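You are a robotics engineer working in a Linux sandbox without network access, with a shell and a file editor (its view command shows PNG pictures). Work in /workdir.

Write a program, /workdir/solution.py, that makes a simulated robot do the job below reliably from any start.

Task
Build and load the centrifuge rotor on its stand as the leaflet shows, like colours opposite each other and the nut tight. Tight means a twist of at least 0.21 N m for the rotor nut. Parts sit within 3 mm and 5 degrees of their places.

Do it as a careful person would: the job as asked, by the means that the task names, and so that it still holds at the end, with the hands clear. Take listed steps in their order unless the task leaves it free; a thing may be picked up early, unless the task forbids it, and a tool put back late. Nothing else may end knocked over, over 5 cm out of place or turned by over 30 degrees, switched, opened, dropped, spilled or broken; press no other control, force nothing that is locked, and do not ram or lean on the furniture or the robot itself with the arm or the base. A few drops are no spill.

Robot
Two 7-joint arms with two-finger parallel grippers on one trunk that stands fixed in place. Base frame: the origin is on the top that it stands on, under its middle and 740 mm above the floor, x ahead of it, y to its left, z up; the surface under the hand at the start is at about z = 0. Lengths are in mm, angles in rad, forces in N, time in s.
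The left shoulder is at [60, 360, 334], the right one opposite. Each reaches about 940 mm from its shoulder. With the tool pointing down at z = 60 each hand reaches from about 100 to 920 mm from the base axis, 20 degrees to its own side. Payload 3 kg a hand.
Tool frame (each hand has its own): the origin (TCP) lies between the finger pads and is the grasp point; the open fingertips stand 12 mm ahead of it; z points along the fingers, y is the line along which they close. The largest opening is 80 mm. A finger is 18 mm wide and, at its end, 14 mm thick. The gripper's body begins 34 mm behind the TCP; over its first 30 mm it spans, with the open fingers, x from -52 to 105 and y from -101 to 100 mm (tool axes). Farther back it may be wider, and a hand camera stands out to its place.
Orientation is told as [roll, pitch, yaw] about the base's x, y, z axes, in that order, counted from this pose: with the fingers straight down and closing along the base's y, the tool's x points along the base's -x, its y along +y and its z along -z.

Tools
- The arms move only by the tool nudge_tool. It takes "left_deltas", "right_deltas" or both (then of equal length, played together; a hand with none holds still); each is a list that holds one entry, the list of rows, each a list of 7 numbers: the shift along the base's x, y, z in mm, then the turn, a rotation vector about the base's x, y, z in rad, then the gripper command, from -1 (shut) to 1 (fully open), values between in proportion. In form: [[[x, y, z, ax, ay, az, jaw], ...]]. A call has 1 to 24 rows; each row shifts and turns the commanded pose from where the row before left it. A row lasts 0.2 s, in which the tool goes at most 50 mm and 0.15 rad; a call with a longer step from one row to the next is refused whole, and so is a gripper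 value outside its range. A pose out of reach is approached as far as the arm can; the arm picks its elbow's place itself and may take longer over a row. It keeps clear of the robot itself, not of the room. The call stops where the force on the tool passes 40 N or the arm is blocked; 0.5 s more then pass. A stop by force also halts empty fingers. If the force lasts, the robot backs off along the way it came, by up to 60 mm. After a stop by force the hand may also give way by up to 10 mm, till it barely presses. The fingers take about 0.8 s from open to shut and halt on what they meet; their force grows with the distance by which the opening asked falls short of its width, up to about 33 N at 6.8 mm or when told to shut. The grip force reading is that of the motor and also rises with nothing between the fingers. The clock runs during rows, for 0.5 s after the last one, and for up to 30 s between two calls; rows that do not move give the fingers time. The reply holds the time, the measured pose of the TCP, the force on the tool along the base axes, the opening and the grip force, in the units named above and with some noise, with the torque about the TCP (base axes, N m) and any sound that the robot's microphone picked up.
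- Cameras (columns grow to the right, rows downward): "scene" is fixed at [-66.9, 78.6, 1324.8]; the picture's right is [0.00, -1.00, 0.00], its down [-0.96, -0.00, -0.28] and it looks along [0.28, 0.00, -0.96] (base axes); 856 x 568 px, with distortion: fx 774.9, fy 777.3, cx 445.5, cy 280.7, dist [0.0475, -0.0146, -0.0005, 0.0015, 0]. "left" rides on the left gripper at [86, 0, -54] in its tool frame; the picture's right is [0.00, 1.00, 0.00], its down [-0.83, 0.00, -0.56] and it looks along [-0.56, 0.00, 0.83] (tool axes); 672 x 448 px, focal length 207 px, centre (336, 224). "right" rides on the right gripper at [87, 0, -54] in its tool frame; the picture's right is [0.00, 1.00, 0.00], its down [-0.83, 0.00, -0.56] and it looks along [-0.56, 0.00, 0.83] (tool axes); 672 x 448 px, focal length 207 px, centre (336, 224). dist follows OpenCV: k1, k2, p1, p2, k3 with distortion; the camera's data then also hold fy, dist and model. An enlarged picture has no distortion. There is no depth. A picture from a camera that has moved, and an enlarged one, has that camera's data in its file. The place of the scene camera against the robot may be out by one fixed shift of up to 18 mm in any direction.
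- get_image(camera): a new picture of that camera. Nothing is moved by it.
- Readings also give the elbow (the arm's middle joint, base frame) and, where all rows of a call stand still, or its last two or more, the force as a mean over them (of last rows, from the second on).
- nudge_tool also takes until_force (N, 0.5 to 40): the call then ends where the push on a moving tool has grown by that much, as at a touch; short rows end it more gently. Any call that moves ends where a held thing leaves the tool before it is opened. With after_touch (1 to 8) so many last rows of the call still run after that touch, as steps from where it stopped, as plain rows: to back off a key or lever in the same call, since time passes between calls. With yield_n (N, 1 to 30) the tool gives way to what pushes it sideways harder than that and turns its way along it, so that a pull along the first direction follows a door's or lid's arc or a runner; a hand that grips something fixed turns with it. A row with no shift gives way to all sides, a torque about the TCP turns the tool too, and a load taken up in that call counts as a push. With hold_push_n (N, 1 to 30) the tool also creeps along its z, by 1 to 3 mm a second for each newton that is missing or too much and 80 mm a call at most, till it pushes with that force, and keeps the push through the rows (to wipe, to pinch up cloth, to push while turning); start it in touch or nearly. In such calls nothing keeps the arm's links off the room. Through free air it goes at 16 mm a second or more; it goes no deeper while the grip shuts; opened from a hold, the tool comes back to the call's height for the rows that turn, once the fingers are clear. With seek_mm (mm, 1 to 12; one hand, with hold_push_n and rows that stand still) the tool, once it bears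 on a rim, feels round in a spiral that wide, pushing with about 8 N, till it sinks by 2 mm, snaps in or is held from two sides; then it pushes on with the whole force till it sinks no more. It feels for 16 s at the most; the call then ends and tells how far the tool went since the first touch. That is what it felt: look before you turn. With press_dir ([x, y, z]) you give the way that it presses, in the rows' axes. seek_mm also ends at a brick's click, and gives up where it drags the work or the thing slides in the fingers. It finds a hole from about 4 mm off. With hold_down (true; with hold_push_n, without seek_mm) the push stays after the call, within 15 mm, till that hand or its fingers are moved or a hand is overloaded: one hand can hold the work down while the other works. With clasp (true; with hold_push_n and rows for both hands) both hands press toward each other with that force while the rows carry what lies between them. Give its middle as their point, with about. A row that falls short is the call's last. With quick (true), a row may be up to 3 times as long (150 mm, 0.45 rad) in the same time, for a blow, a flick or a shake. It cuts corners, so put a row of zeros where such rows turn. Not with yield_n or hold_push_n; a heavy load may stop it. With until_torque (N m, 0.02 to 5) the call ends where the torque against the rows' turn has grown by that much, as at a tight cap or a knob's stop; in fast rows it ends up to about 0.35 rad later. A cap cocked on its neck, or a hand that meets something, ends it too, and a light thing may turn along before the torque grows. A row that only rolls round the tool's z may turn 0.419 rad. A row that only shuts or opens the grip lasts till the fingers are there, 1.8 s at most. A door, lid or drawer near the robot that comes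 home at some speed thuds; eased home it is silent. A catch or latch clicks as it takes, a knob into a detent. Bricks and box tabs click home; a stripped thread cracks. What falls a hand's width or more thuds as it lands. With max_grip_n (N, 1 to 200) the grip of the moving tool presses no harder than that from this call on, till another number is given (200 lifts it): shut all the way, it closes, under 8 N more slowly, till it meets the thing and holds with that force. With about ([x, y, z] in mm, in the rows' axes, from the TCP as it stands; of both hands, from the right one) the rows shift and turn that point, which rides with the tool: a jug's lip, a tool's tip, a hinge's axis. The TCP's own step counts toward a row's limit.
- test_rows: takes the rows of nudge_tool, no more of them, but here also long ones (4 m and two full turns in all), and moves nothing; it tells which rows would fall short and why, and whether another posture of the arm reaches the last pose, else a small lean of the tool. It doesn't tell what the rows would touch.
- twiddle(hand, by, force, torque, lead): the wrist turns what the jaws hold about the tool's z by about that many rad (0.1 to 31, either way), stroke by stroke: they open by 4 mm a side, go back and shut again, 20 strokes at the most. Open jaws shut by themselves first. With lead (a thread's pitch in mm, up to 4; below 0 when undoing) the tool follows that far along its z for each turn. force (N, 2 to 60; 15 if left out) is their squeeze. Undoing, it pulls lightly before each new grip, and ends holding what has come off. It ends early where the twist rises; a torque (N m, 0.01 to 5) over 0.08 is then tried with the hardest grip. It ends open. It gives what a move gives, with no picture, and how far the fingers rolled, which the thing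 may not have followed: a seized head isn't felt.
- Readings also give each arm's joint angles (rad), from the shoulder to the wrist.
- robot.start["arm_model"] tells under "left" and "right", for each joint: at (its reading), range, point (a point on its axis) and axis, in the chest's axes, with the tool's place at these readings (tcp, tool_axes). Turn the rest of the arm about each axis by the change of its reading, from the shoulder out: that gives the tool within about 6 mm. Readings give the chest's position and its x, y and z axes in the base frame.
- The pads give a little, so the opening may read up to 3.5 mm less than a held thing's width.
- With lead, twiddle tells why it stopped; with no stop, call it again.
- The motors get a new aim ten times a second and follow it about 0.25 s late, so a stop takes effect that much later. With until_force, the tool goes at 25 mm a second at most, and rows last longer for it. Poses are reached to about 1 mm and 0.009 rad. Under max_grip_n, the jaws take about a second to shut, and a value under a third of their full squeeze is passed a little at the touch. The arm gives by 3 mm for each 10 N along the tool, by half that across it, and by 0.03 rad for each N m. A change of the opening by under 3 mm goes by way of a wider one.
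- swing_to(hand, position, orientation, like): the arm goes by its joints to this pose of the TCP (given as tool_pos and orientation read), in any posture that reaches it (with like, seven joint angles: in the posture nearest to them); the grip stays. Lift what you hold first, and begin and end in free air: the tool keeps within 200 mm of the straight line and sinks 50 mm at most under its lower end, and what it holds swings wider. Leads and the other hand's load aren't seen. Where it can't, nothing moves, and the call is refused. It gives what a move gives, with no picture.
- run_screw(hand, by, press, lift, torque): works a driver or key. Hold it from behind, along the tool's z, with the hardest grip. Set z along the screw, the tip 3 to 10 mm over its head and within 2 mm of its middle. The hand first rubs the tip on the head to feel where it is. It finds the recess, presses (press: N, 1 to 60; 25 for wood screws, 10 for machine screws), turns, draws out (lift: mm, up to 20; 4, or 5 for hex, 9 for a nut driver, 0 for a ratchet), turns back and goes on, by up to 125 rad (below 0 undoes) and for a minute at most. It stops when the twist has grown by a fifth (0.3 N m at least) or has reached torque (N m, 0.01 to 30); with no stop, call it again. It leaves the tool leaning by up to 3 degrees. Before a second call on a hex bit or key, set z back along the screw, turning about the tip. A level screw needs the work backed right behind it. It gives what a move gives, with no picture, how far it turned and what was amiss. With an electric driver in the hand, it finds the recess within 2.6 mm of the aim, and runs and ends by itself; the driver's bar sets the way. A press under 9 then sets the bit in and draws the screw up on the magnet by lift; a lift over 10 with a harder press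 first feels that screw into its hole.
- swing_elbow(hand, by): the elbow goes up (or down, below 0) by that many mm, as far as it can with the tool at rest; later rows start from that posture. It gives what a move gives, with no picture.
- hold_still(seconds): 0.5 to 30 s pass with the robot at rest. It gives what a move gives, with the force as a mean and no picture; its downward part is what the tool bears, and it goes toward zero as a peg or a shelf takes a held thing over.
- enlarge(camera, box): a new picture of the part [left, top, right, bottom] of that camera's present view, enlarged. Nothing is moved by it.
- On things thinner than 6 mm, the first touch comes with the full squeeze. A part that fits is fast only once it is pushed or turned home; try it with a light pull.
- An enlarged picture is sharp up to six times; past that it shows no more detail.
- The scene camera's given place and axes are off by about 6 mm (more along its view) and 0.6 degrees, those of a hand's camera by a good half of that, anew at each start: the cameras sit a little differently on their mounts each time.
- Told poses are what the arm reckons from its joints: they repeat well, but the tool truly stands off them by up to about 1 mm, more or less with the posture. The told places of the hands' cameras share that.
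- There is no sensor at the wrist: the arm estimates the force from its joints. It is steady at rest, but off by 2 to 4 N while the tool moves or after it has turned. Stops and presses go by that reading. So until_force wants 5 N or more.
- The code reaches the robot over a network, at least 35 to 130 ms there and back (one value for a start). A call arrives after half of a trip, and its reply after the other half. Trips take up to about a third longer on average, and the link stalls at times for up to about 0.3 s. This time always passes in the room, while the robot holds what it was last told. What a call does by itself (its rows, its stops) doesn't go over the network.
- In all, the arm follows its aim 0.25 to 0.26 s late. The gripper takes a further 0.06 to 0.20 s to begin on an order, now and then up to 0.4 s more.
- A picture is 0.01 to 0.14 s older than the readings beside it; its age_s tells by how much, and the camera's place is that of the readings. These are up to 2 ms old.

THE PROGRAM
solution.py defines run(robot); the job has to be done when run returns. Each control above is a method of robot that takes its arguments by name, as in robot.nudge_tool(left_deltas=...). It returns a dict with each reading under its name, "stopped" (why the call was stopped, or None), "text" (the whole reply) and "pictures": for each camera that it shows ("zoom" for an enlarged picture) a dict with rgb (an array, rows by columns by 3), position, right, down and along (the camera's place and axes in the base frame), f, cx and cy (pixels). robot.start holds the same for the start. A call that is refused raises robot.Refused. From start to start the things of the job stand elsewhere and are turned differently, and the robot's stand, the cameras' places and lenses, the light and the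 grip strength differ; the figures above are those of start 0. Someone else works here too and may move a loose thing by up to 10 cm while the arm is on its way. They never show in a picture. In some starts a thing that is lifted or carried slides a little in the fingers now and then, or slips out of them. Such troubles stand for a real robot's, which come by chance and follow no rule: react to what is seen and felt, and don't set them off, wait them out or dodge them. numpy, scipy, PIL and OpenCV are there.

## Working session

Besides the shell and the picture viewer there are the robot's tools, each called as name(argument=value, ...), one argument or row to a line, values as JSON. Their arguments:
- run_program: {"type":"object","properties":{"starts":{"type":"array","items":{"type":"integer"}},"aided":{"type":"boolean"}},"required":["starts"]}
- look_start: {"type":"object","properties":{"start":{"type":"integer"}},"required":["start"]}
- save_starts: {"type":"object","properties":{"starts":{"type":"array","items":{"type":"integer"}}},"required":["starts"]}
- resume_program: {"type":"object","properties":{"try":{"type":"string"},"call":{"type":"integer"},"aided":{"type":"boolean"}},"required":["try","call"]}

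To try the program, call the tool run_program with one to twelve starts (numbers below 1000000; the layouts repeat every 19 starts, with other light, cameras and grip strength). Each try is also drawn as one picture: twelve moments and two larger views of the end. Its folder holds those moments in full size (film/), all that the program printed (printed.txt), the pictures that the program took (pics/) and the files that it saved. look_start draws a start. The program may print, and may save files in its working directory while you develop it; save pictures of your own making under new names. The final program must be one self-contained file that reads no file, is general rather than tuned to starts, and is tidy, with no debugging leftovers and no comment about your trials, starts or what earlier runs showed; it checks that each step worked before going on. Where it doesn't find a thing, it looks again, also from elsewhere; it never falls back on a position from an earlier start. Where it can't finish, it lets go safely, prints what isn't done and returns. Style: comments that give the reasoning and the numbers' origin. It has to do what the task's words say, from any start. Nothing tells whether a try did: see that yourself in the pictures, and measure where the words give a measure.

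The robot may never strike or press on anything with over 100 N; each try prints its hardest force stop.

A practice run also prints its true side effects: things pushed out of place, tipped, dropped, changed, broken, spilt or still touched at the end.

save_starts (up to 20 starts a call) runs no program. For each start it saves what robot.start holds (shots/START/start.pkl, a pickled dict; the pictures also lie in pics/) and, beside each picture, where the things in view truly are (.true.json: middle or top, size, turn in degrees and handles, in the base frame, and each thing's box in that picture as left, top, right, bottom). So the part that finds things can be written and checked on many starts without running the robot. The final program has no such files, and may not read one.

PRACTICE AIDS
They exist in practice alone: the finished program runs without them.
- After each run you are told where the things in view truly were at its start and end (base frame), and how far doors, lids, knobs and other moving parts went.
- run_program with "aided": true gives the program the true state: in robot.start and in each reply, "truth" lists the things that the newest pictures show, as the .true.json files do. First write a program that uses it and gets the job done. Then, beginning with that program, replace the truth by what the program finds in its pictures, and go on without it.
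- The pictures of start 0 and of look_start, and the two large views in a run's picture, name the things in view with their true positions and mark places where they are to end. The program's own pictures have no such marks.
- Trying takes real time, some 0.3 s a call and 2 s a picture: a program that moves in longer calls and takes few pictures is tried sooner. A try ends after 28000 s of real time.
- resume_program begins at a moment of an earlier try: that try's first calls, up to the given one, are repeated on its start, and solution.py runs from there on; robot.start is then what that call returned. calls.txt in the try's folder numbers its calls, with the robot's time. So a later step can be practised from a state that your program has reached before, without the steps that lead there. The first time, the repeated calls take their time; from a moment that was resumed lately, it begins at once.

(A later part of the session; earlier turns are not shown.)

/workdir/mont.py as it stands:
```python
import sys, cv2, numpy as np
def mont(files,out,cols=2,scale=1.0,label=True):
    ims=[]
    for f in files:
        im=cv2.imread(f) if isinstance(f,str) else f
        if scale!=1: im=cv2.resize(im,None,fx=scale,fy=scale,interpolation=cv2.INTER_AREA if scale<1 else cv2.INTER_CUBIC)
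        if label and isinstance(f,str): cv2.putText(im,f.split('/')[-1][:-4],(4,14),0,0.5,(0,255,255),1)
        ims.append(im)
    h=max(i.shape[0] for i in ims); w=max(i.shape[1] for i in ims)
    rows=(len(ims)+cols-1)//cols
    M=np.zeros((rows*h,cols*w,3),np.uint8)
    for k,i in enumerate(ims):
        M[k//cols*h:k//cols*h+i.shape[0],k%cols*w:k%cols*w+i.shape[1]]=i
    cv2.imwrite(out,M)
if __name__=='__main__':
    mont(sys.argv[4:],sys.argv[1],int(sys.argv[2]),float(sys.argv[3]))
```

run_program(
  starts=[84,88,90,92,93,83,86,77,81,91,82,80],
)

```text
start 84: the program ran to its end; ended at 1006 s after 603 calls; force stops 0; side effects: none; picture: runs/044_start84/film.png
truly, at the start (base frame, mm): rotor yoke middle [213.0, 330.0, 14.0], turned 2.0 degrees; clamp washer middle [316.0, -247.0, 4.0], turned -72.0 degrees; rotor bucket middle [228.0, -310.0, 43.0], turned 100.0 degrees; tube adapter middle [87.0, -141.0, 23.0], turned 119.0 degrees; rotor bucket middle [446.0, -160.0, 43.0], turned -171.0 degrees; tube adapter middle [220.0, 85.0, 23.0], turned 172.0 degrees; rotor bucket middle [425.0, -312.0, 43.0], turned 40.0 degrees; tube adapter middle [201.0, -163.0, 23.0], turned 13.0 degrees; rotor bucket middle [284.0, -161.0, 43.0], turned -101.0 degrees; tube adapter middle [495.0, -79.0, 23.0], turned 11.0 degrees; purple-capped tube middle [365.0, 195.0, 64.0], turned -92.0 degrees; purple-capped tube middle [367.0, 243.0, 64.0], turned -92.0 degrees; rotor nut middle [545.0, 259.0, 8.0], turned 63.0 degrees; leaflet middle [646.0, -19.0, 133.0], turned -91.0 degrees; carton of wipes middle [645.0, -390.0, 38.0], turned -90.0 degrees; tube stand middle [366.0, 219.0, 33.0], turned -92.0 degrees
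truly, at the end (base frame, mm): rotor yoke middle [366.0, -10.0, 114.0], turned -180.0 degrees; clamp washer middle [365.0, -10.0, 132.0], turned 152.0 degrees; rotor bucket middle [303.0, -10.0, 80.0], turned -170.0 degrees; tube adapter middle [366.0, -74.0, 111.0], turned -166.0 degrees; rotor bucket middle [428.0, -10.0, 80.0], turned -141.0 degrees; tube adapter middle [303.0, -11.0, 111.0], turned -143.0 degrees; rotor bucket middle [366.0, -73.0, 80.0], turned 40.0 degrees; tube adapter middle [365.0, 53.0, 111.0], turned 44.0 degrees; rotor bucket middle [366.0, 53.0, 80.0], turned -66.0 degrees; tube adapter middle [429.0, -11.0, 111.0], turned -79.0 degrees; purple-capped tube middle [364.0, 52.0, 103.0], turned -92.0 degrees; purple-capped tube middle [365.0, -74.0, 103.0], turned -107.0 degrees; rotor nut middle [365.0, -10.0, 144.0], turned 3.0 degrees
Setback at the yoke: the right camera could not be calibrated.
Setback at the yoke: the yoke is not in the fingers as it was.
The rotor is built and loaded, and its nut is tight.

start 88: the program ran to its end; ended at 1077 s after 490 calls; force stops 0; side effects: none; picture: runs/044_start88/film.png
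truly, at the start (base frame, mm): rotor yoke middle [237.0, 309.0, 14.0], turned -162.0 degrees; clamp washer middle [399.0, 167.0, 4.0], turned 157.0 degrees; rotor bucket middle [104.0, -65.0, 43.0], turned -100.0 degrees; tube adapter middle [420.0, -222.0, 23.0], turned -137.0 degrees; rotor bucket middle [229.0, 28.0, 43.0], turned -90.0 degrees; tube adapter middle [322.0, -249.0, 23.0], turned 126.0 degrees; rotor bucket middle [553.0, -305.0, 43.0], turned -119.0 degrees; tube adapter middle [194.0, -326.0, 23.0], turned 100.0 degrees; rotor bucket middle [314.0, -317.0, 43.0], turned -85.0 degrees; tube adapter middle [339.0, -383.0, 23.0], turned -20.0 degrees; purple-capped tube middle [445.0, 254.0, 64.0], turned -93.0 degrees; purple-capped tube middle [448.0, 302.0, 64.0], turned -93.0 degrees; rotor nut middle [177.0, 141.0, 8.0], turned -178.0 degrees; leaflet middle [634.0, -32.0, 133.0], turned -85.0 degrees; carton of seals middle [530.0, -445.0, 20.0], turned -90.0 degrees; carton of wipes middle [645.0, -440.0, 38.0], turned -90.0 degrees
truly, at the end (base frame, mm): rotor yoke middle [365.0, -60.0, 114.0], turned 90.0 degrees; clamp washer middle [365.0, -59.0, 132.0], turned 156.0 degrees; rotor bucket middle [365.0, 3.0, 80.0], turned -160.0 degrees; tube adapter middle [365.0, 3.0, 111.0], turned -168.0 degrees; rotor bucket middle [428.0, -59.0, 80.0], turned -120.0 degrees; tube adapter middle [428.0, -59.0, 111.0], turned 142.0 degrees; rotor bucket middle [365.0, -122.0, 80.0], turned -74.0 degrees; tube adapter middle [365.0, -122.0, 111.0], turned 24.0 degrees; rotor bucket middle [302.0, -61.0, 80.0], turned -55.0 degrees; tube adapter middle [302.0, -60.0, 111.0], turned 10.0 degrees; purple-capped tube middle [366.0, 4.0, 103.0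], turned -108.0 degrees; purple-capped tube middle [365.0, -121.0, 103.0], turned -108.0 degrees; rotor nut middle [365.0, -60.0, 144.0], turned -140.0 degrees
The rotor is built and loaded, and its nut is tight.

start 90: the program ran to its end; ended at 1199 s after 549 calls; force stops 0; side effects: none; picture: runs/044_start90/film.png
truly, at the start (base frame, mm): rotor yoke middle [347.0, 210.0, 14.0], turned -83.0 degrees; clamp washer middle [458.0, -128.0, 4.0], turned 113.0 degrees; rotor bucket middle [311.0, -170.0, 43.0], turned -63.0 degrees; tube adapter middle [483.0, -17.0, 23.0], turned 130.0 degrees; rotor bucket middle [310.0, -273.0, 43.0], turned 139.0 degrees; tube adapter middle [385.0, -157.0, 23.0], turned 8.0 degrees; rotor bucket middle [419.0, -393.0, 43.0], turned -128.0 degrees; tube adapter middle [278.0, -425.0, 23.0], turned 147.0 degrees; rotor bucket middle [106.0, -54.0, 43.0], turned 52.0 degrees; tube adapter middle [262.0, -347.0, 23.0], turned 109.0 degrees; purple-capped tube middle [553.0, 277.0, 64.0], turned -72.0 degrees; purple-capped tube middle [538.0, 323.0, 64.0], turned -72.0 degrees; rotor nut middle [153.0, 258.0, 8.0], turned 13.0 degrees; carton of seals middle [530.0, -395.0, 20.0], turned -90.0 degrees; carton of wipes middle [645.0, -390.0, 38.0], turned -90.0 degrees; tube stand middle [545.0, 300.0, 33.0], turned -72.0 degrees
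truly, at the end (base frame, mm): rotor yoke middle [365.0, -10.0, 114.0], turned -90.0 degrees; clamp washer middle [365.0, -9.0, 132.0], turned 7.0 degrees; rotor bucket middle [429.0, -10.0, 80.0], turned -34.0 degrees; tube adapter middle [366.0, 54.0, 111.0], turned -141.0 degrees; rotor bucket middle [302.0, -9.0, 80.0], turned 172.0 degrees; tube adapter middle [429.0, -10.0, 111.0], turned -127.0 degrees; rotor bucket middle [366.0, -72.0, 80.0], turned -84.0 degrees; tube adapter middle [366.0, -72.0, 111.0], turned -33.0 degrees; rotor bucket middle [366.0, 54.0, 80.0], turned -8.0 degrees; tube adapter middle [301.0, -10.0, 111.0], turned -143.0 degrees; purple-capped tube middle [366.0, 53.0, 103.0], turned -72.0 degrees; purple-capped tube middle [365.0, -73.0, 103.0], turned -132.0 degrees; rotor nut middle [365.0, -10.0, 144.0], turned 166.0 degrees
Setback at the yoke: things have been moved near the red adapter.
The rotor is built and loaded, and its nut is tight.

start 92: the program ran to its end; ended at 1261 s after 589 calls; force stops 0; side effects: none; picture: runs/044_start92/film.png
truly, at the start (base frame, mm): rotor yoke middle [302.0, 271.0, 14.0], turned -86.0 degrees; clamp washer middle [130.0, 237.0, 4.0], turned -59.0 degrees; rotor bucket middle [445.0, 175.0, 43.0], turned -23.0 degrees; tube adapter middle [363.0, -126.0, 23.0], turned 7.0 degrees; rotor bucket middle [305.0, -44.0, 43.0], turned 63.0 degrees; tube adapter middle [120.0, 104.0, 23.0], turned 1.0 degrees; rotor bucket middle [173.0, -15.0, 43.0], turned -26.0 degrees; tube adapter middle [90.0, -45.0, 23.0], turned -66.0 degrees; rotor bucket middle [274.0, -265.0, 43.0], turned -20.0 degrees; tube adapter middle [26.0, -126.0, 23.0], turned -143.0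 degrees; purple-capped tube middle [519.0, 327.0, 64.0], turned -117.0 degrees; purple-capped tube middle [541.0, 370.0, 64.0], turned -117.0 degrees; rotor nut middle [448.0, 432.0, 8.0], turned 88.0 degrees; leaflet middle [595.0, 69.0, 133.0], turned -88.0 degrees; tube stand middle [530.0, 348.0, 33.0], turned -117.0 degrees; carton of spares middle [595.0, 540.0, 30.0], turned -90.0 degrees
truly, at the end (base frame, mm): rotor yoke middle [315.0, 90.0, 114.0], turned -90.0 degrees; clamp washer middle [316.0, 90.0, 132.0], turned -30.0 degrees; rotor bucket middle [379.0, 89.0, 80.0], turned 51.0 degrees; tube adapter middle [316.0, 153.0, 111.0], turned 22.0 degrees; rotor bucket middle [316.0, 152.0, 80.0], turned 77.0 degrees; tube adapter middle [380.0, 89.0, 111.0], turned -180.0 degrees; rotor bucket middle [252.0, 91.0, 79.0], turned -42.0 degrees; tube adapter middle [315.0, 26.0, 111.0], turned -81.0 degrees; rotor bucket middle [314.0, 26.0, 80.0], turned 9.0 degrees; tube adapter middle [253.0, 91.0, 111.0], turned 142.0 degrees; purple-capped tube middle [316.0, 153.0, 103.0], turned -87.0 degrees; purple-capped tube middle [316.0, 26.0, 103.0], turned -147.0 degrees; rotor nut middle [315.0, 90.0, 144.0], turned 15.0 degrees
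Setback at the nut: things have been moved near the nut.
The rotor is built and loaded, and its nut is tight.

start 93: the program ran to its end; ended at 1204 s after 536 calls; force stops 0; side effects: none; picture: runs/044_start93/film.png
truly, at the start (base frame, mm): rotor yoke middle [366.0, 168.0, 14.0], turned -88.0 degrees; clamp washer middle [234.0, 19.0, 4.0], turned 100.0 degrees; rotor bucket middle [442.0, -150.0, 43.0], turned -64.0 degrees; tube adapter middle [479.0, -228.0, 23.0], turned -1.0 degrees; rotor bucket middle [198.0, -235.0, 43.0], turned -133.0 degrees; tube adapter middle [465.0, -300.0, 23.0], turned -65.0 degrees; rotor bucket middle [327.0, -278.0, 43.0], turned -175.0 degrees; tube adapter middle [541.0, -264.0, 23.0], turned -41.0 degrees; rotor bucket middle [265.0, -153.0, 43.0], turned -29.0 degrees; tube adapter middle [148.0, 83.0, 23.0], turned 127.0 degrees; purple-capped tube middle [515.0, 242.0, 64.0], turned -84.0 degrees; purple-capped tube middle [510.0, 290.0, 64.0], turned -84.0 degrees; rotor nut middle [206.0, 316.0, 8.0], turned -59.0 degrees; tube stand middle [512.0, 266.0, 33.0], turned -84.0 degrees; leaflet middle [642.0, -7.0, 133.0], turned -91.0 degrees; carton of wipes middle [645.0, -390.0, 38.0], turned -90.0 degrees
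truly, at the end (base frame, mm): rotor yoke middle [365.0, -9.0, 114.0], turned -90.0 degrees; clamp washer middle [366.0, -10.0, 132.0], turned 116.0 degrees; rotor bucket middle [429.0, -9.0, 80.0], turned -19.0 degrees; tube adapter middle [365.0, 53.0, 111.0], turned -1.0 degrees; rotor bucket middle [304.0, -10.0, 80.0], turned -59.0 degrees; tube adapter middle [429.0, -10.0, 111.0], turned -5.0 degrees; rotor bucket middle [365.0, -73.0, 80.0], turned -175.0 degrees; tube adapter middle [365.0, -73.0, 111.0], turned 4.0 degrees; rotor bucket middle [366.0, 53.0, 80.0], turned 1.0 degrees; tube adapter middle [304.0, -11.0, 111.0], turned 96.0 degrees; purple-capped tube middle [365.0, 53.0, 103.0], turned -69.0 degrees; purple-capped tube middle [365.0, -73.0, 103.0], turned -129.0 degrees; rotor nut middle [365.0, -10.0, 144.0], turned 43.0 degrees
Setback at the yoke: the yoke has slipped out of the fingers.
The rotor is built and loaded, and its nut is tight.

start 83: the program ran to its end; ended at 1487 s after 695 calls; force stops 0; side effects: none; picture: runs/044_start83/film.png
truly, at the start (base frame, mm): rotor yoke middle [345.0, 291.0, 14.0], turned 176.0 degrees; clamp washer middle [104.0, 165.0, 4.0], turned 165.0 degrees; rotor bucket middle [480.0, -89.0, 43.0], turned -21.0 degrees; tube adapter middle [274.0, -263.0, 23.0], turned -134.0 degrees; rotor bucket middle [354.0, -366.0, 43.0], turned -50.0 degrees; tube adapter middle [202.0, 34.0, 23.0], turned -111.0 degrees; rotor bucket middle [151.0, -243.0, 43.0], turned 74.0 degrees; tube adapter middle [433.0, -331.0, 23.0], turned 72.0 degrees; rotor bucket middle [290.0, -188.0, 43.0], turned 137.0 degrees; tube adapter middle [417.0, -260.0, 23.0], turned -9.0 degrees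; purple-capped tube middle [479.0, 277.0, 64.0], turned -92.0 degrees; purple-capped tube middle [481.0, 325.0, 64.0], turned -92.0 degrees; rotor nut middle [546.0, 244.0, 8.0], turned -121.0 degrees; leaflet middle [641.0, -23.0, 133.0], turned -92.0 degrees; carton of wipes middle [645.0, -390.0, 38.0], turned -90.0 degrees; carton of seals middle [530.0, -395.0, 20.0], turned -90.0 degrees
truly, at the end (base frame, mm): rotor yoke middle [365.0, -10.0, 114.0], turned 180.0 degrees; clamp washer middle [365.0, -11.0, 132.0], turned 90.0 degrees; rotor bucket middle [428.0, -10.0, 80.0], turned -97.0 degrees; tube adapter middle [366.0, 52.0, 111.0], turned -89.0 degrees; rotor bucket middle [365.0, -73.0, 80.0], turned -69.0 degrees; tube adapter middle [428.0, -10.0, 111.0], turned -89.0 degrees; rotor bucket middle [302.0, -10.0, 80.0], turned 65.0 degrees; tube adapter middle [365.0, -73.0, 111.0], turned 148.0 degrees; rotor bucket middle [366.0, 53.0, 80.0], turned 152.0 degrees; tube adapter middle [303.0, -11.0, 111.0], turned 5.0 degrees; purple-capped tube middle [366.0, 53.0, 103.0], turned -92.0 degrees; purple-capped tube middle [366.0, -74.0, 103.0], turned -152.0 degrees; rotor nut middle [365.0, -10.0, 144.0], turned 132.0 degrees
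Setback at the bucket: the bucket has slipped out of the fingers.
Setback at the bucket: the yoke is not in its place.
Setback at the bucket: the bucket has slipped out of the fingers.
The rotor is built and loaded, and its nut is tight.

start 86: the program did not end by itself; ended at 90 s after 70 calls; force stops 0; side effects: none; picture: runs/044_start86/film.png
truly, at the start (base frame, mm): rotor yoke middle [350.0, 304.0, 14.0], turned -89.0 degrees; clamp washer middle [197.0, 437.0, 4.0], turned -4.0 degrees; rotor bucket middle [377.0, -56.0, 43.0], turned -37.0 degrees; tube adapter middle [480.0, 114.0, 23.0], turned -33.0 degrees; rotor bucket middle [199.0, -135.0, 43.0], turned 141.0 degrees; tube adapter middle [434.0, -136.0, 23.0], turned 88.0 degrees; rotor bucket middle [487.0, -195.0, 43.0], turned -4.0 degrees; tube adapter middle [230.0, -53.0, 23.0], turned 165.0 degrees; rotor bucket middle [276.0, -223.0, 43.0], turned 7.0 degrees; tube adapter middle [224.0, 70.0, 23.0], turned -19.0 degrees; purple-capped tube middle [498.0, 383.0, 64.0], turned -81.0 degrees; purple-capped tube middle [491.0, 431.0, 64.0], turned -81.0 degrees; rotor nut middle [205.0, 215.0, 8.0], turned 164.0 degrees; tube stand middle [494.0, 407.0, 33.0], turned -81.0 degrees; carton of wipes middle [645.0, -290.0, 38.0], turned -90.0 degrees; leaflet middle [644.0, 95.0, 133.0], turned -89.0 degrees
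truly, at the end (base frame, mm): rotor yoke middle [350.0, 304.0, 14.0], turned -89.0 degrees; clamp washer middle [197.0, 437.0, 4.0], turned -4.0 degrees; rotor bucket middle [377.0, -56.0, 43.0], turned -37.0 degrees; tube adapter middle [480.0, 114.0, 23.0], turned -33.0 degrees; rotor bucket middle [199.0, -135.0, 43.0], turned 141.0 degrees; tube adapter middle [434.0, -136.0, 23.0], turned 88.0 degrees; rotor bucket middle [487.0, -195.0, 43.0], turned -4.0 degrees; tube adapter middle [230.0, -53.0, 23.0], turned 165.0 degrees; rotor bucket middle [276.0, -223.0, 43.0], turned 7.0 degrees; tube adapter middle [224.0, 70.0, 23.0], turned -19.0 degrees; purple-capped tube middle [498.0, 383.0, 64.0], turned -81.0 degrees; purple-capped tube middle [491.0, 431.0, 64.0], turned -81.0 degrees; rotor nut middle [205.0, 215.0, 8.0], turned 164.0 degrees; rotor stand middle [365.0, 90.0, 73.0], turned -90.0 degrees; leaflet middle [644.0, 95.0, 133.0], turned -89.0 degrees; tube stand middle [494.0, 407.0, 33.0], turned -81.0 degrees

start 77: the program did not end by itself; ended at 78 s after 58 calls; force stops 0; side effects: none; picture: runs/044_start77/film.png
truly, at the start (base frame, mm): rotor yoke middle [314.0, 179.0, 14.0], turned -90.0 degrees; clamp washer middle [90.0, 62.0, 4.0], turned 144.0 degrees; rotor bucket middle [403.0, -147.0, 43.0], turned -173.0 degrees; tube adapter middle [9.0, -133.0, 23.0], turned 106.0 degrees; rotor bucket middle [164.0, -4.0, 43.0], turned 176.0 degrees; tube adapter middle [96.0, -159.0, 23.0], turned 128.0 degrees; rotor bucket middle [324.0, -205.0, 43.0], turned -143.0 degrees; tube adapter middle [261.0, -273.0, 23.0], turned -15.0 degrees; rotor bucket middle [194.0, -181.0, 43.0], turned -155.0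 degrees; tube adapter middle [304.0, -344.0, 23.0], turned -126.0 degrees; purple-capped tube middle [383.0, 298.0, 64.0], turned -103.0 degrees; purple-capped tube middle [394.0, 345.0, 64.0], turned -103.0 degrees; rotor nut middle [106.0, 199.0, 8.0], turned -96.0 degrees; leaflet middle [578.0, -24.0, 133.0], turned -92.0 degrees; carton of seals middle [480.0, -395.0, 20.0], turned -90.0 degrees; carton of wipes middle [595.0, -390.0, 38.0], turned -90.0 degrees
truly, at the end (base frame, mm): rotor yoke middle [314.0, 179.0, 14.0], turned -90.0 degrees; clamp washer middle [90.0, 62.0, 4.0], turned 144.0 degrees; rotor bucket middle [403.0, -147.0, 43.0], turned -173.0 degrees; tube adapter middle [9.0, -133.0, 23.0], turned 106.0 degrees; rotor bucket middle [164.0, -4.0, 43.0], turned 176.0 degrees; tube adapter middle [96.0, -159.0, 23.0], turned 128.0 degrees; rotor bucket middle [324.0, -205.0, 43.0], turned -143.0 degrees; tube adapter middle [261.0, -273.0, 23.0], turned -15.0 degrees; rotor bucket middle [194.0, -181.0, 43.0], turned -155.0 degrees; tube adapter middle [304.0, -344.0, 23.0], turned -126.0 degrees; purple-capped tube middle [383.0, 298.0, 64.0], turned -103.0 degrees; purple-capped tube middle [394.0, 345.0, 64.0], turned -103.0 degrees; rotor nut middle [106.0, 199.0, 8.0], turned -96.0 degrees; rotor stand middle [315.0, -10.0, 73.0], turned -90.0 degrees; leaflet middle [578.0, -24.0, 133.0], turned -92.0 degrees; carton of seals middle [480.0, -395.0, 20.0], turned -90.0 degrees

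start 81: the program ran to its end; ended at 1070 s after 470 calls; force stops 0; side effects: none; picture: runs/044_start81/film.png
truly, at the start (base frame, mm): rotor yoke middle [233.0, 341.0, 14.0], turned 17.0 degrees; clamp washer middle [363.0, 183.0, 4.0], turned 68.0 degrees; rotor bucket middle [233.0, -201.0, 43.0], turned -10.0 degrees; tube adapter middle [314.0, -269.0, 23.0], turned -98.0 degrees; rotor bucket middle [489.0, -16.0, 43.0], turned 55.0 degrees; tube adapter middle [390.0, -152.0, 23.0], turned -102.0 degrees; rotor bucket middle [468.0, -177.0, 43.0], turned 172.0 degrees; tube adapter middle [246.0, -270.0, 23.0], turned 132.0 degrees; rotor bucket middle [359.0, -398.0, 43.0], turned -129.0 degrees; tube adapter middle [276.0, 124.0, 23.0], turned 126.0 degrees; purple-capped tube middle [413.0, 267.0, 64.0], turned -102.0 degrees; purple-capped tube middle [422.0, 313.0, 64.0], turned -102.0 degrees; rotor nut middle [161.0, 13.0, 8.0], turned 65.0 degrees; leaflet middle [642.0, -5.0, 133.0], turned -89.0 degrees; tube stand middle [418.0, 290.0, 33.0], turned -102.0 degrees; rotor stand middle [365.0, -10.0, 73.0], turned -90.0 degrees
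truly, at the end (base frame, mm): rotor yoke middle [365.0, -10.0, 114.0], turned -90.0 degrees; clamp washer middle [365.0, -10.0, 132.0], turned 59.0 degrees; rotor bucket middle [302.0, -10.0, 79.0], turned 19.0 degrees; tube adapter middle [366.0, 53.0, 111.0], turned -97.0 degrees; rotor bucket middle [429.0, -10.0, 80.0], turned -50.0 degrees; tube adapter middle [429.0, -10.0, 111.0], turned -132.0 degrees; rotor bucket middle [365.0, 53.0, 80.0], turned -158.0 degrees; tube adapter middle [366.0, -73.0, 111.0], turned -153.0 degrees; rotor bucket middle [366.0, -73.0, 80.0], turned -85.0 degrees; tube adapter middle [302.0, -11.0, 111.0], turned -159.0 degrees; purple-capped tube middle [366.0, 53.0, 103.0], turned -117.0 degrees; purple-capped tube middle [366.0, -74.0, 103.0], turned -117.0 degrees; rotor nut middle [365.0, -10.0, 144.0], turned 108.0 degrees
The rotor is built and loaded, and its nut is tight.

start 91: the program ran to its end; ended at 1246 s after 540 calls; force stops 0; side effects: none; picture: runs/044_start91/film.png
truly, at the start (base frame, mm): rotor yoke middle [305.0, 163.0, 14.0], turned -90.0 degrees; clamp washer middle [86.0, 16.0, 4.0], turned 13.0 degrees; rotor bucket middle [80.0, -135.0, 43.0], turned 157.0 degrees; tube adapter middle [268.0, -167.0, 23.0], turned -161.0 degrees; rotor bucket middle [269.0, -382.0, 43.0], turned -124.0 degrees; tube adapter middle [159.0, -83.0, 23.0], turned 38.0 degrees; rotor bucket middle [364.0, -169.0, 43.0], turned -142.0 degrees; tube adapter middle [313.0, -274.0, 23.0], turned -161.0 degrees; rotor bucket middle [495.0, -237.0, 43.0], turned -86.0 degrees; tube adapter middle [202.0, -224.0, 23.0], turned -42.0 degrees; purple-capped tube middle [391.0, 295.0,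 64.0], turned -98.0 degrees; purple-capped tube middle [398.0, 342.0, 64.0], turned -98.0 degrees; rotor nut middle [138.0, 118.0, 8.0], turned 125.0 degrees; leaflet middle [579.0, 35.0, 133.0], turned -90.0 degrees; carton of seals middle [480.0, -395.0, 20.0], turned -90.0 degrees; carton of wipes middle [595.0, -390.0, 38.0], turned -90.0 degrees
truly, at the end (base frame, mm): rotor yoke middle [315.0, -10.0, 114.0], turned -90.0 degrees; clamp washer middle [315.0, -10.0, 132.0], turned 12.0 degrees; rotor bucket middle [315.0, 53.0, 80.0], turned -97.0 degrees; tube adapter middle [315.0, 52.0, 111.0], turned -130.0 degrees; rotor bucket middle [314.0, -73.0, 80.0], turned -5.0 degrees; tube adapter middle [379.0, -10.0, 111.0], turned 173.0 degrees; rotor bucket middle [379.0, -10.0, 80.0], turned -157.0 degrees; tube adapter middle [315.0, -73.0, 111.0], turned -146.0 degrees; rotor bucket middle [253.0, -9.0, 80.0], turned -56.0 degrees; tube adapter middle [253.0, -10.0, 111.0], turned 18.0 degrees; purple-capped tube middle [314.0, 53.0, 103.0], turned -98.0 degrees; purple-capped tube middle [315.0, -72.0, 103.0], turned -113.0 degrees; rotor nut middle [315.0, -10.0, 144.0], turned 124.0 degrees
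Setback at the washer: things have been moved near the washer.
The rotor is built and loaded, and its nut is tight.

start 82: the program ran to its end; ended at 1032 s after 467 calls; force stops 0; side effects: none; picture: runs/044_start82/film.png
truly, at the start (base frame, mm): rotor yoke middle [348.0, 273.0, 14.0], turned -89.0 degrees; clamp washer middle [360.0, 466.0, 4.0], turned 88.0 degrees; rotor bucket middle [380.0, -76.0, 43.0], turned 20.0 degrees; tube adapter middle [226.0, 90.0, 23.0], turned -155.0 degrees; rotor bucket middle [408.0, -223.0, 43.0], turned -140.0 degrees; tube adapter middle [501.0, 68.0, 23.0], turned 133.0 degrees; rotor bucket middle [252.0, -224.0, 43.0], turned -17.0 degrees; tube adapter middle [304.0, -134.0, 23.0], turned 29.0 degrees; rotor bucket middle [460.0, -52.0, 43.0], turned 40.0 degrees; tube adapter middle [226.0, -7.0, 23.0], turned -166.0 degrees; purple-capped tube middle [520.0, 372.0, 64.0], turned -91.0 degrees; purple-capped tube middle [520.0, 420.0, 64.0], turned -91.0 degrees; rotor nut middle [132.0, 87.0, 8.0], turned 55.0 degrees; tube stand middle [520.0, 396.0, 33.0], turned -91.0 degrees; carton of spares middle [645.0, 540.0, 30.0], turned -90.0 degrees; carton of wipes middle [645.0, -290.0, 38.0], turned -90.0 degrees
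truly, at the end (base frame, mm): rotor yoke middle [365.0, 90.0, 114.0], turned -90.0 degrees; clamp washer middle [365.0, 89.0, 132.0], turned 28.0 degrees; rotor bucket middle [365.0, 154.0, 80.0], turned 36.0 degrees; tube adapter middle [365.0, 154.0, 111.0], turned -139.0 degrees; rotor bucket middle [365.0, 28.0, 80.0], turned -125.0 degrees; tube adapter middle [428.0, 91.0, 111.0], turned 149.0 degrees; rotor bucket middle [302.0, 90.0, 80.0], turned 13.0 degrees; tube adapter middle [365.0, 28.0, 111.0], turned 45.0 degrees; rotor bucket middle [428.0, 90.0, 80.0], turned 71.0 degrees; tube adapter middle [302.0, 90.0, 111.0], turned 179.0 degrees; purple-capped tube middle [364.0, 155.0, 103.0], turned -45.0 degrees; purple-capped tube middle [366.0, 27.0, 103.0], turned -135.0 degrees; rotor nut middle [365.0, 90.0, 144.0], turned -57.0 degrees
The rotor is built and loaded, and its nut is tight.

start 80: the program ran to its end; ended at 1119 s after 509 calls; force stops 0; side effects: none; picture: runs/044_start80/film.png
truly, at the start (base frame, mm): rotor yoke middle [309.0, 219.0, 14.0], turned 179.0 degrees; clamp washer middle [446.0, 192.0, 4.0], turned -14.0 degrees; rotor bucket middle [279.0, -128.0, 43.0], turned 115.0 degrees; tube adapter middle [211.0, -181.0, 23.0], turned 74.0 degrees; rotor bucket middle [286.0, -265.0, 43.0], turned -139.0 degrees; tube adapter middle [166.0, -117.0, 23.0], turned -173.0 degrees; rotor bucket middle [446.0, -258.0, 43.0], turned -45.0 degrees; tube adapter middle [494.0, 90.0, 23.0], turned 33.0 degrees; rotor bucket middle [218.0, -37.0, 43.0], turned -85.0 degrees; tube adapter middle [177.0, 98.0, 23.0], turned -28.0 degrees; purple-capped tube middle [484.0, 285.0, 64.0], turned -77.0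 degrees; purple-capped tube middle [473.0, 332.0, 64.0], turned -77.0 degrees; rotor nut middle [356.0, 378.0, 8.0], turned -162.0 degrees; leaflet middle [639.0, 40.0, 133.0], turned -90.0 degrees; tube stand middle [478.0, 308.0, 33.0], turned -77.0 degrees; carton of spares middle [645.0, 490.0, 30.0], turned -90.0 degrees
truly, at the end (base frame, mm): rotor yoke middle [366.0, 41.0, 114.0], turned 180.0 degrees; clamp washer middle [366.0, 40.0, 132.0], turned -45.0 degrees; rotor bucket middle [367.0, 104.0, 80.0], turned 129.0 degrees; tube adapter middle [365.0, -22.0, 111.0], turned 105.0 degrees; rotor bucket middle [303.0, 40.0, 79.0], turned -110.0 degrees; tube adapter middle [304.0, 40.0, 111.0], turned -113.0 degrees; rotor bucket middle [365.0, -22.0, 80.0], turned -30.0 degrees; tube adapter middle [367.0, 103.0, 111.0], turned 123.0 degrees; rotor bucket middle [429.0, 40.0, 80.0], turned -40.0 degrees; tube adapter middle [429.0, 41.0, 111.0], turned -89.0 degrees; purple-capped tube middle [366.0, 104.0, 103.0], turned -92.0 degrees; purple-capped tube middle [366.0, -22.0, 103.0], turned -122.0 degrees; rotor nut middle [365.0, 40.0, 144.0], turned 113.0 degrees
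Setback at the bucket: things have been moved near the bucket.
The rotor is built and loaded, and its nut is tight.
```

```bash
cd /workdir; for s in 86 77; do echo == $s; ls runs/044_start$s | head -30 | tr '\n' ' '; cat runs/044_start$s/printed.txt; tail -5 runs/044_start$s/log.txt | cut -c1-200; tail -4 runs/044_start$s/calls.txt; done; free -g; nproc
```

```text
== 86
calls.txt film film.png fit001.jpg fit001.pkl fit002.jpg fit002.pkl fit003.jpg fit003.pkl fit004.jpg fit004.pkl fit005.jpg fit005.pkl fit006.jpg fit006.pkl fit007.jpg fit007.pkl fit008.jpg fit008.pkl log.txt pics printed.txt solution.py [1]   glide left at [462.3, 335.0, 330.0] miss [-0.1, -0.2, 0.0] rot 0 F [0.4, 1.0, -1.5] w 80.1
[2]   glide right at [658.6, -135.7, 355.7] miss [0.0, -0.1, -0.2] rot 0 F [0.4, -0.4, -0.5] w 80.1
[22]   NOTE reach left [235.0, 110.0, 300.0] True [0.48, -0.84, 0.46, 2.82, 0.38, 1.13, -2.46] cpu 0.42
[74] calibrate right [365.13, 90.23, 0.0] -0.28 cpu 3.69
67 85.9 s enlarge
68 88.9 s swing_to
69 89.7 s nudge_tool
70 89.8 s enlarge
== 77
calls.txt film film.png fit001.jpg fit001.pkl fit002.jpg fit002.pkl fit003.jpg fit003.pkl fit004.jpg fit004.pkl fit005.jpg fit005.pkl log.txt pics printed.txt solution.py [1]   glide left at [572.5, 62.8, 330.1] miss [0.0, -0.3, 0.1] rot 0 F [-0.2, -0.3, -0.8] w 79.9
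[2]   glide right at [471.2, -377.0, 330.0] miss [-0.7, 0.1, 0.0] rot 0 F [0.4, 0.0, -0.1] w 79.9
[23]   NOTE reach left [235.0, 110.0, 300.0] True [0.48, -0.84, 0.47, 2.82, 0.38, 1.14, -2.46] cpu 0.46
55 72.4 s enlarge
56 75.3 s swing_to
57 77.2 s nudge_tool
58 77.6 s enlarge
               total        used        free      shared  buff/cache   available
Mem:               3           0           3           0           0           3
Swap:              0           0           0
2
```

```bash
cd /workdir && python3 dev/sumr.py runs/044_start84 runs/044_start83 runs/044_start93 | cut -c1-420
```

```text
== runs/044_start84
 {NOTE reach left [235.0, 110.0, 300.0] True [0.48, -0.84, 0.46, 2.82, 0.38, 1.14,} !! Setback at the yoke: the right camera could not be calibrated. {NOTE reach left [236.0, 125.0, 300.0] True [0.47, -0.89, 0.45, 2.85, 0.38, 1.16,} {lay_out NOTE [365.24, -9.86, 0.0] 0.06 cpu 0.0} r15/0 l-75/0 r-225/0 r0/0
[184] 0 yoke    c135 r-210/26 19:.5 20:.03 21:.08 22:.04 23:.24 !! Setback at the yoke: the yoke is not in the fingers as it was. 24:.04 25:.07 26:.03 27:.15 <touch> {put_down [230.0, 219.0, 0.0] cpu 4.16} 28:.72 r15/0 l-75/0 r0/0 r-225/0
[330] 0 yoke    c210 29:.02 30:.01 31:.05 r-225/0 32:.66 33:.6 34:.62 grip(0.0 -0.5 t0.11) 35:.66 <touch> 36:.61
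[401] 1 washer  c240 l-270/0 37:.74 38:.54 39:.56 grip(0.0 0.4 t0.11) 40:.66 41:.72
[443] 2 nut     c265 l-15/0 42:.8 43:.72 44:.78 grip(0.0 0.0 t0.21) 45:.67 <touch> grip29.7 46:.77 47:.76 48:.77 49:.81 50:.79 51:.8 52:.79 53:.78 54:.78 55:.79 56:.79 57:.79 <TQ18> 58:.78 <TQ3> 59:.75 <TQ5> 60:.75 {NOTE reach left [365.0, -10.0, 196.0] True [0.43, 0.01, 0.45, 2.45, -0.01, 0.68,} 61:.66
[687] 3 bucket  c374 r15/0 62:.76 63:.68 64:.69 grip(0.0 0.0 t0.38) 65:.67 <touch> 66:.75
[719] 4 bucket  c396 l-75/0 67:.73 68:.57 69:.56 grip(0.0 0.7 t0.29) 70:.68 <touch> 71:.75
[751] 5 bucket  c419 l-135/0 72:.81 73:.61 74:.69 grip(0.0 -0.4 t0.29) 75:.63 76:.75
[787] 6 bucket  c443 l-60/0 77:.81 78:.72 79:.72 grip(-0.0 0.4 t0.11) 80:.58 81:.83
[817] 7 red ada c465 l-75/0 82:.81 83:.6 84:.63 grip(0.0 0.1 t0.32) 85:.73 86:.8
[843] 8 red ada c487 l-135/0 87:.79 88:.64 89:.68 grip(0.0 0.4 t0.17) 90:.83 <touch> 91:.88
[878] 9 green a c511 r-225/0 92:.78 93:.65 94:.7 grip(0.0 -0.5 t0.11) 95:.76 96:.85
[911] 10 green  c534 r0/0 97:.79 98:.58 99:.68 grip(0.0 0.1 t0.29) 100:.74 <touch> 101:.77
[938] 11 tube   c555 r60/0 102:.78 103:.89 104:.9 grip(0.0 -0.2 t0.4) 105:.84 106:.83
[969] 12 tube   c577 r60/0 107:.79 108:.87 109:.87 grip(0.0 -0.4 t0.11) 110:.82 111:.79 !! The rotor is built and loaded, and its nut is tight.
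== runs/044_start83
 {NOTE reach left [235.0, 110.0, 300.0] True [0.48, -0.85, 0.47, 2.82, 0.38, 1.13,} {lay_out NOTE [364.77, -9.51, 0.0] 0.1 cpu 0.0} r-240/0 l-60/0 r15/0
[115] 0 yoke    c79 r45/0 13:.65 14:.51 15:.56 grip(0.0 0.1 t0.26) 16:.54 <touch> 17:.57
[221] 1 washer  c103 r-240/0 18:.69 19:.45 20:.5 grip(0.0 0.2 t0.21) 21:.58 <touch> <touch> <sank> 22:.65
[298] 2 nut     c133 l-195/13 23:.81 24:.43 25:.87 grip(1.3 3.2 t15.1) <touch> {put_down [230.0, 174.0, 0.0] cpu 2.02} r75/0 26:.84 27:.67 28:.71 grip(0.0 0.1 t0.32) 29:.6 <touch> grip20.6 30:.74 31:.75 32:.75 33:.74 34:.74 35:.73 36:.76 37:.75 38:.74 39:.77 40:.73 41:.74 42:.75 43:.72 <TQ6> 44:.76 45:.61
[668] 3 bucket  c272 r-240/0 46:.7 47:.65 48:.65 grip(-0.0 0.6 t0.4) 49:.64 50:.7
[703] 4 bucket  c292 l-60/0 51:.72 52:.62 53:.63 grip(0.0 0.5 t0.16) 54:.65 55:.74
[749] 5 bucket  c315 l-120/26 56:.62 !! Setback at the bucket: the bucket has slipped out of the fingers. 57:.6 r15/0
[842] 5 bucket  c368 58:.14 59:.11 60:.1 r-207./0 61:.77 62:.58 63:.61 grip(0.2 -0.5 t86.1) 64:.35 !! Setback at the bucket: the yoke is not in its place. 65:.6 66:.66 grip(0.0 0.5 t86.0) <touch> {put_down [230.0, 174.0, 0.0] cpu 2.42} 67:.59 r15/0
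[1018] 5 bucket  c449 68:.13 69:.1 70:.11 r75/0 71:.72 72:.62 73:.64 grip(0.0 0.0 t0.0) 74:.57 <touch> 75:.63
[1099] 6 bucket  c478 l-75/0 76:.78 !! Setback at the bucket: the bucket has slipped out of the fingers. 77:.65 r15/0
[1197] 6 bucket  c534 l-45/0 78:.75 79:.63 80:.65 grip(0.0 0.1 t0.37) 81:.64 82:.79
[1254] 7 red ada c556 l-90/0 83:.79 84:.57 85:.61 grip(0.0 0.3 t0.26) 86:.7 87:.78
[1287] 8 red ada c578 r-30/0 88:.77 89:.59 90:.61 grip(0.0 0.3 t0.31) 91:.68 92:.76
[1325] 9 green a c601 r15/0 93:.75 94:.62 95:.64 grip(0.0 0.3 t0.16) 96:.68 <touch> 97:.8
[1358] 10 green  c622 l-60/0 98:.73 99:.57 100:.63 grip(0.0 0.4 t0.37) 101:.69 <touch> 102:.82
[1394] 11 tube   c645 r60/0 103:.65 104:.82 105:.87 grip(0.0 -0.1 t0.21) 106:.82 107:.82
[1436] 12 tube   c668 l0/0 108:.74 109:.56 110:.63 grip(0.0 -0.2 t0.31) 111:.83 112:.86 !! The rotor is built and loaded, and its nut is tight.
== runs/044_start93
 {NOTE reach left [235.0, 110.0, 300.0] True [0.48, -0.84, 0.47, 2.82, 0.38, 1.14,} {lay_out NOTE [365.42, -10.21, 0.0] 0.01 cpu 0.0} l-15/0 l-75/0
[136] 0 yoke    c78 r60/0 13:.67 !! Setback at the yoke: the yoke has slipped out of the fingers. 14:.74 l-15/0 l-75/0
[291] 0 yoke    c134 r30/0 15:.68 16:.57 17:.63 grip(0.0 0.1 t0.11) 18:.64 <touch> 19:.64
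[364] 1 washer  c154 l-60/0 20:.73 21:.55 22:.58 grip(0.0 0.4 t0.29) 23:.67 24:.75
[412] 2 nut     c179 r-195/26 25:.84 26:.26 27:.82 grip(-2.6 7.1 t21.6) {put_down [248.0, 174.0, 0.0] cpu 2.12} r75/0 28:.87 29:.66 30:.73 grip(0.0 0.2 t0.0) 31:.68 <touch> grip27.1 32:.77 33:.79 34:.77 35:.78 36:.77 37:.76 38:.74 39:.76 40:.75 41:.74 42:.72 43:.76 44:.75 <TQ3> 45:.8 <TQ6> 46:.77 47:.63
[768] 3 bucket  c314 r0/0 48:.79 49:.7 50:.7 grip(0.0 0.2 t0.0) 51:.71 52:.77
[808] 4 bucket  c333 l-75/0 53:.72 54:.66 55:.67 grip(0.0 -0.3 t0.24) 56:.69 57:.77
[858] 5 bucket  c356 l-120/0 58:.71 59:.55 60:.58 grip(0.0 0.1 t0.31) 61:.66 <touch> 62:.75
[901] 6 bucket  c377 l-60/0 63:.79 64:.76 65:.76 grip(0.0 0.4 t0.42) 66:.63 67:.84
[946] 7 red ada c399 l-45/0 68:.78 69:.65 70:.66 grip(0.0 0.4 t0.33) 71:.74 72:.83
[984] 8 red ada c420 l-105/0 73:.79 74:.7 75:.7 grip(0.0 0.3 t0.21) 76:.85 77:.91
[1024] 9 green a c444 r-15/0 78:.81 79:.64 80:.69 grip(0.0 0.6 t0.0) 81:.77 82:.85
[1066] 10 green  c467 r90/0 83:.81 84:.65 85:.7 grip(0.0 0.0 t0.4) 86:.78 87:.77
[1112] 11 tube   c489 l-60/0 88:.83 89:.8 90:.83 grip(0.0 0.3 t0.11) 91:.83 92:.82
[1155] 12 tube   c512 l-15/0 93:.68 94:.5 95:.67 grip(0.0 -0.4 t0.29) 96:.87 97:.91 !! The rotor is built and loaded, and its nut is tight.
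```

```bash
cd /workdir; python3 mont.py /tmp/m.png 4 0.55 runs/044_start84/fit00[1-6].jpg runs/044_start84/fit019.jpg runs/044_start84/fit020.jpg runs/044_start84/fit023.jpg runs/044_start84/fit024.jpg runs/044_start84/fit027.jpg runs/044_start84/fit032.jpg; grep -A16 "fit 19 " runs/044_start84/log.txt | cut -c1-220; head -8 runs/044_start84/log.txt | cut -c1-200
```

```text
[222]   fit 19 yoke 0.5 top [211.82, 331.26, 28.0] d [-2.51, 2.32, 0.0] turn [0.0, 0.0, -0.17]
[229]   glide right at [212.1, 331.2, 52.3] miss [0.28, -0.06, -0.43] rot [0.12, 0.01, 0.06] F [-1.1, 0.8, -0.2] w 54.1
[230]   glide right at [211.0, 331.4, 27.9] miss [-0.82, 0.14, 0.17] rot [-0.36, 0.09, 0.06] F [0.5, 1.1, -1.2] w 54.1
[233]   glide right at [211.0, 331.0, 72.2] miss [-0.1, -0.4, -0.7] rot 0 F [-1.0, -0.5, -5.1] w 37.2
[233] plan_put held [12.8, -0.37, 24.8] right yaw -121.89 lean 25.9 cost 0.59 [0.87, 0.2, 0.01, 2.15, -0.07, 1.24, -3.24] cpu 0.03
[240]   fit 20 yoke 0.03 top [365.27, -10.1, 187.05] d [0.01, -0.01, -2.65] turn [-0.0, -0.0, 0.05]
[240]   fit 21 yoke 0.08 top [366.36, -8.1, 186.2] d [1.1, 1.99, -5.49] turn [5.73, -3.54, 0.04]
[240]   fit 22 yoke 0.04 top [365.42, -10.19, 186.8] d [0.16, -0.1, -2.9] turn [-0.0, -0.0, -0.01]
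[240]   fit 23 yoke 0.24 top [359.65, -18.25, 181.34] d [-5.61, -8.16, -10.35] turn [16.36, -10.0, 0.64]
[240] PRINT Setback at the yoke: the yoke is not in the fingers as it was.
[248]   glide right at [364.6, -10.2, 286.9] miss [-0.5, 0.6, 0.3] rot 0 F [0.6, 0.9, -2.0] w 37.2
[248] plan_put held [12.8, -0.37, 24.8] right yaw 58.05 lean 25.9 cost 1.28 [1.26, 0.56, -0.09, 2.13, -1.18, 0.03, 1.35] cpu 0.83
[260]   fit 24 yoke 0.04 top [229.61, 218.63, 67.51] d [-0.23, 0.14, -4.28] turn [-0.0, -0.0, -0.05]
[260]   fit 25 yoke 0.07 top [229.78, 219.54, 73.81] d [-0.06, 1.05, 0.01] turn [-3.98, 2.46, 0.03]
[260]   fit 26 yoke 0.03 top [229.75, 218.55, 67.75] d [-0.09, 0.06, -4.04] turn [0.0, 0.0, 0.09]
[260]   fit 27 yoke 0.15 top [226.66, 210.67, 75.77] d [-3.18, -7.82, 1.97] turn [-13.1, 8.07, 0.35]
[264]   glide right at [230.3, 220.2, 62.4] miss [0.14, 0.49, -0.5] rot [-0.43, -0.15, -0.28] F [-1.1, -2.2, -1.7] w 37.7
[1]   glide left at [521.7, 297.7, 337.4] miss [-0.3, 0.2, 0.2] rot 0 F [-0.8, -0.4, -0.1] w 80.1
[2]   glide right at [624.5, -192.6, 329.6] miss [0.2, -0.2, -0.4] rot 0 F [-0.9, -0.1, 0.6] w 80.1
[22]   NOTE reach left [235.0, 110.0, 300.0] True [0.48, -0.84, 0.46, 2.82, 0.38, 1.14, -2.47] cpu 0.24
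[77] PRINT Setback at the yoke: the right camera could not be calibrated.
[102]   NOTE reach left [236.0, 125.0, 300.0] True [0.47, -0.89, 0.45, 2.85, 0.38, 1.16, -2.44] cpu 0.36
[155] calibrate right [365.14, -9.76, 0.0] 0.24 cpu 4.08
[184] calibrate left [365.33, -9.96, 0.0] -0.11 cpu 4.07
[184] lay_out NOTE [365.24, -9.86, 0.0] 0.06 cpu 0.0
```

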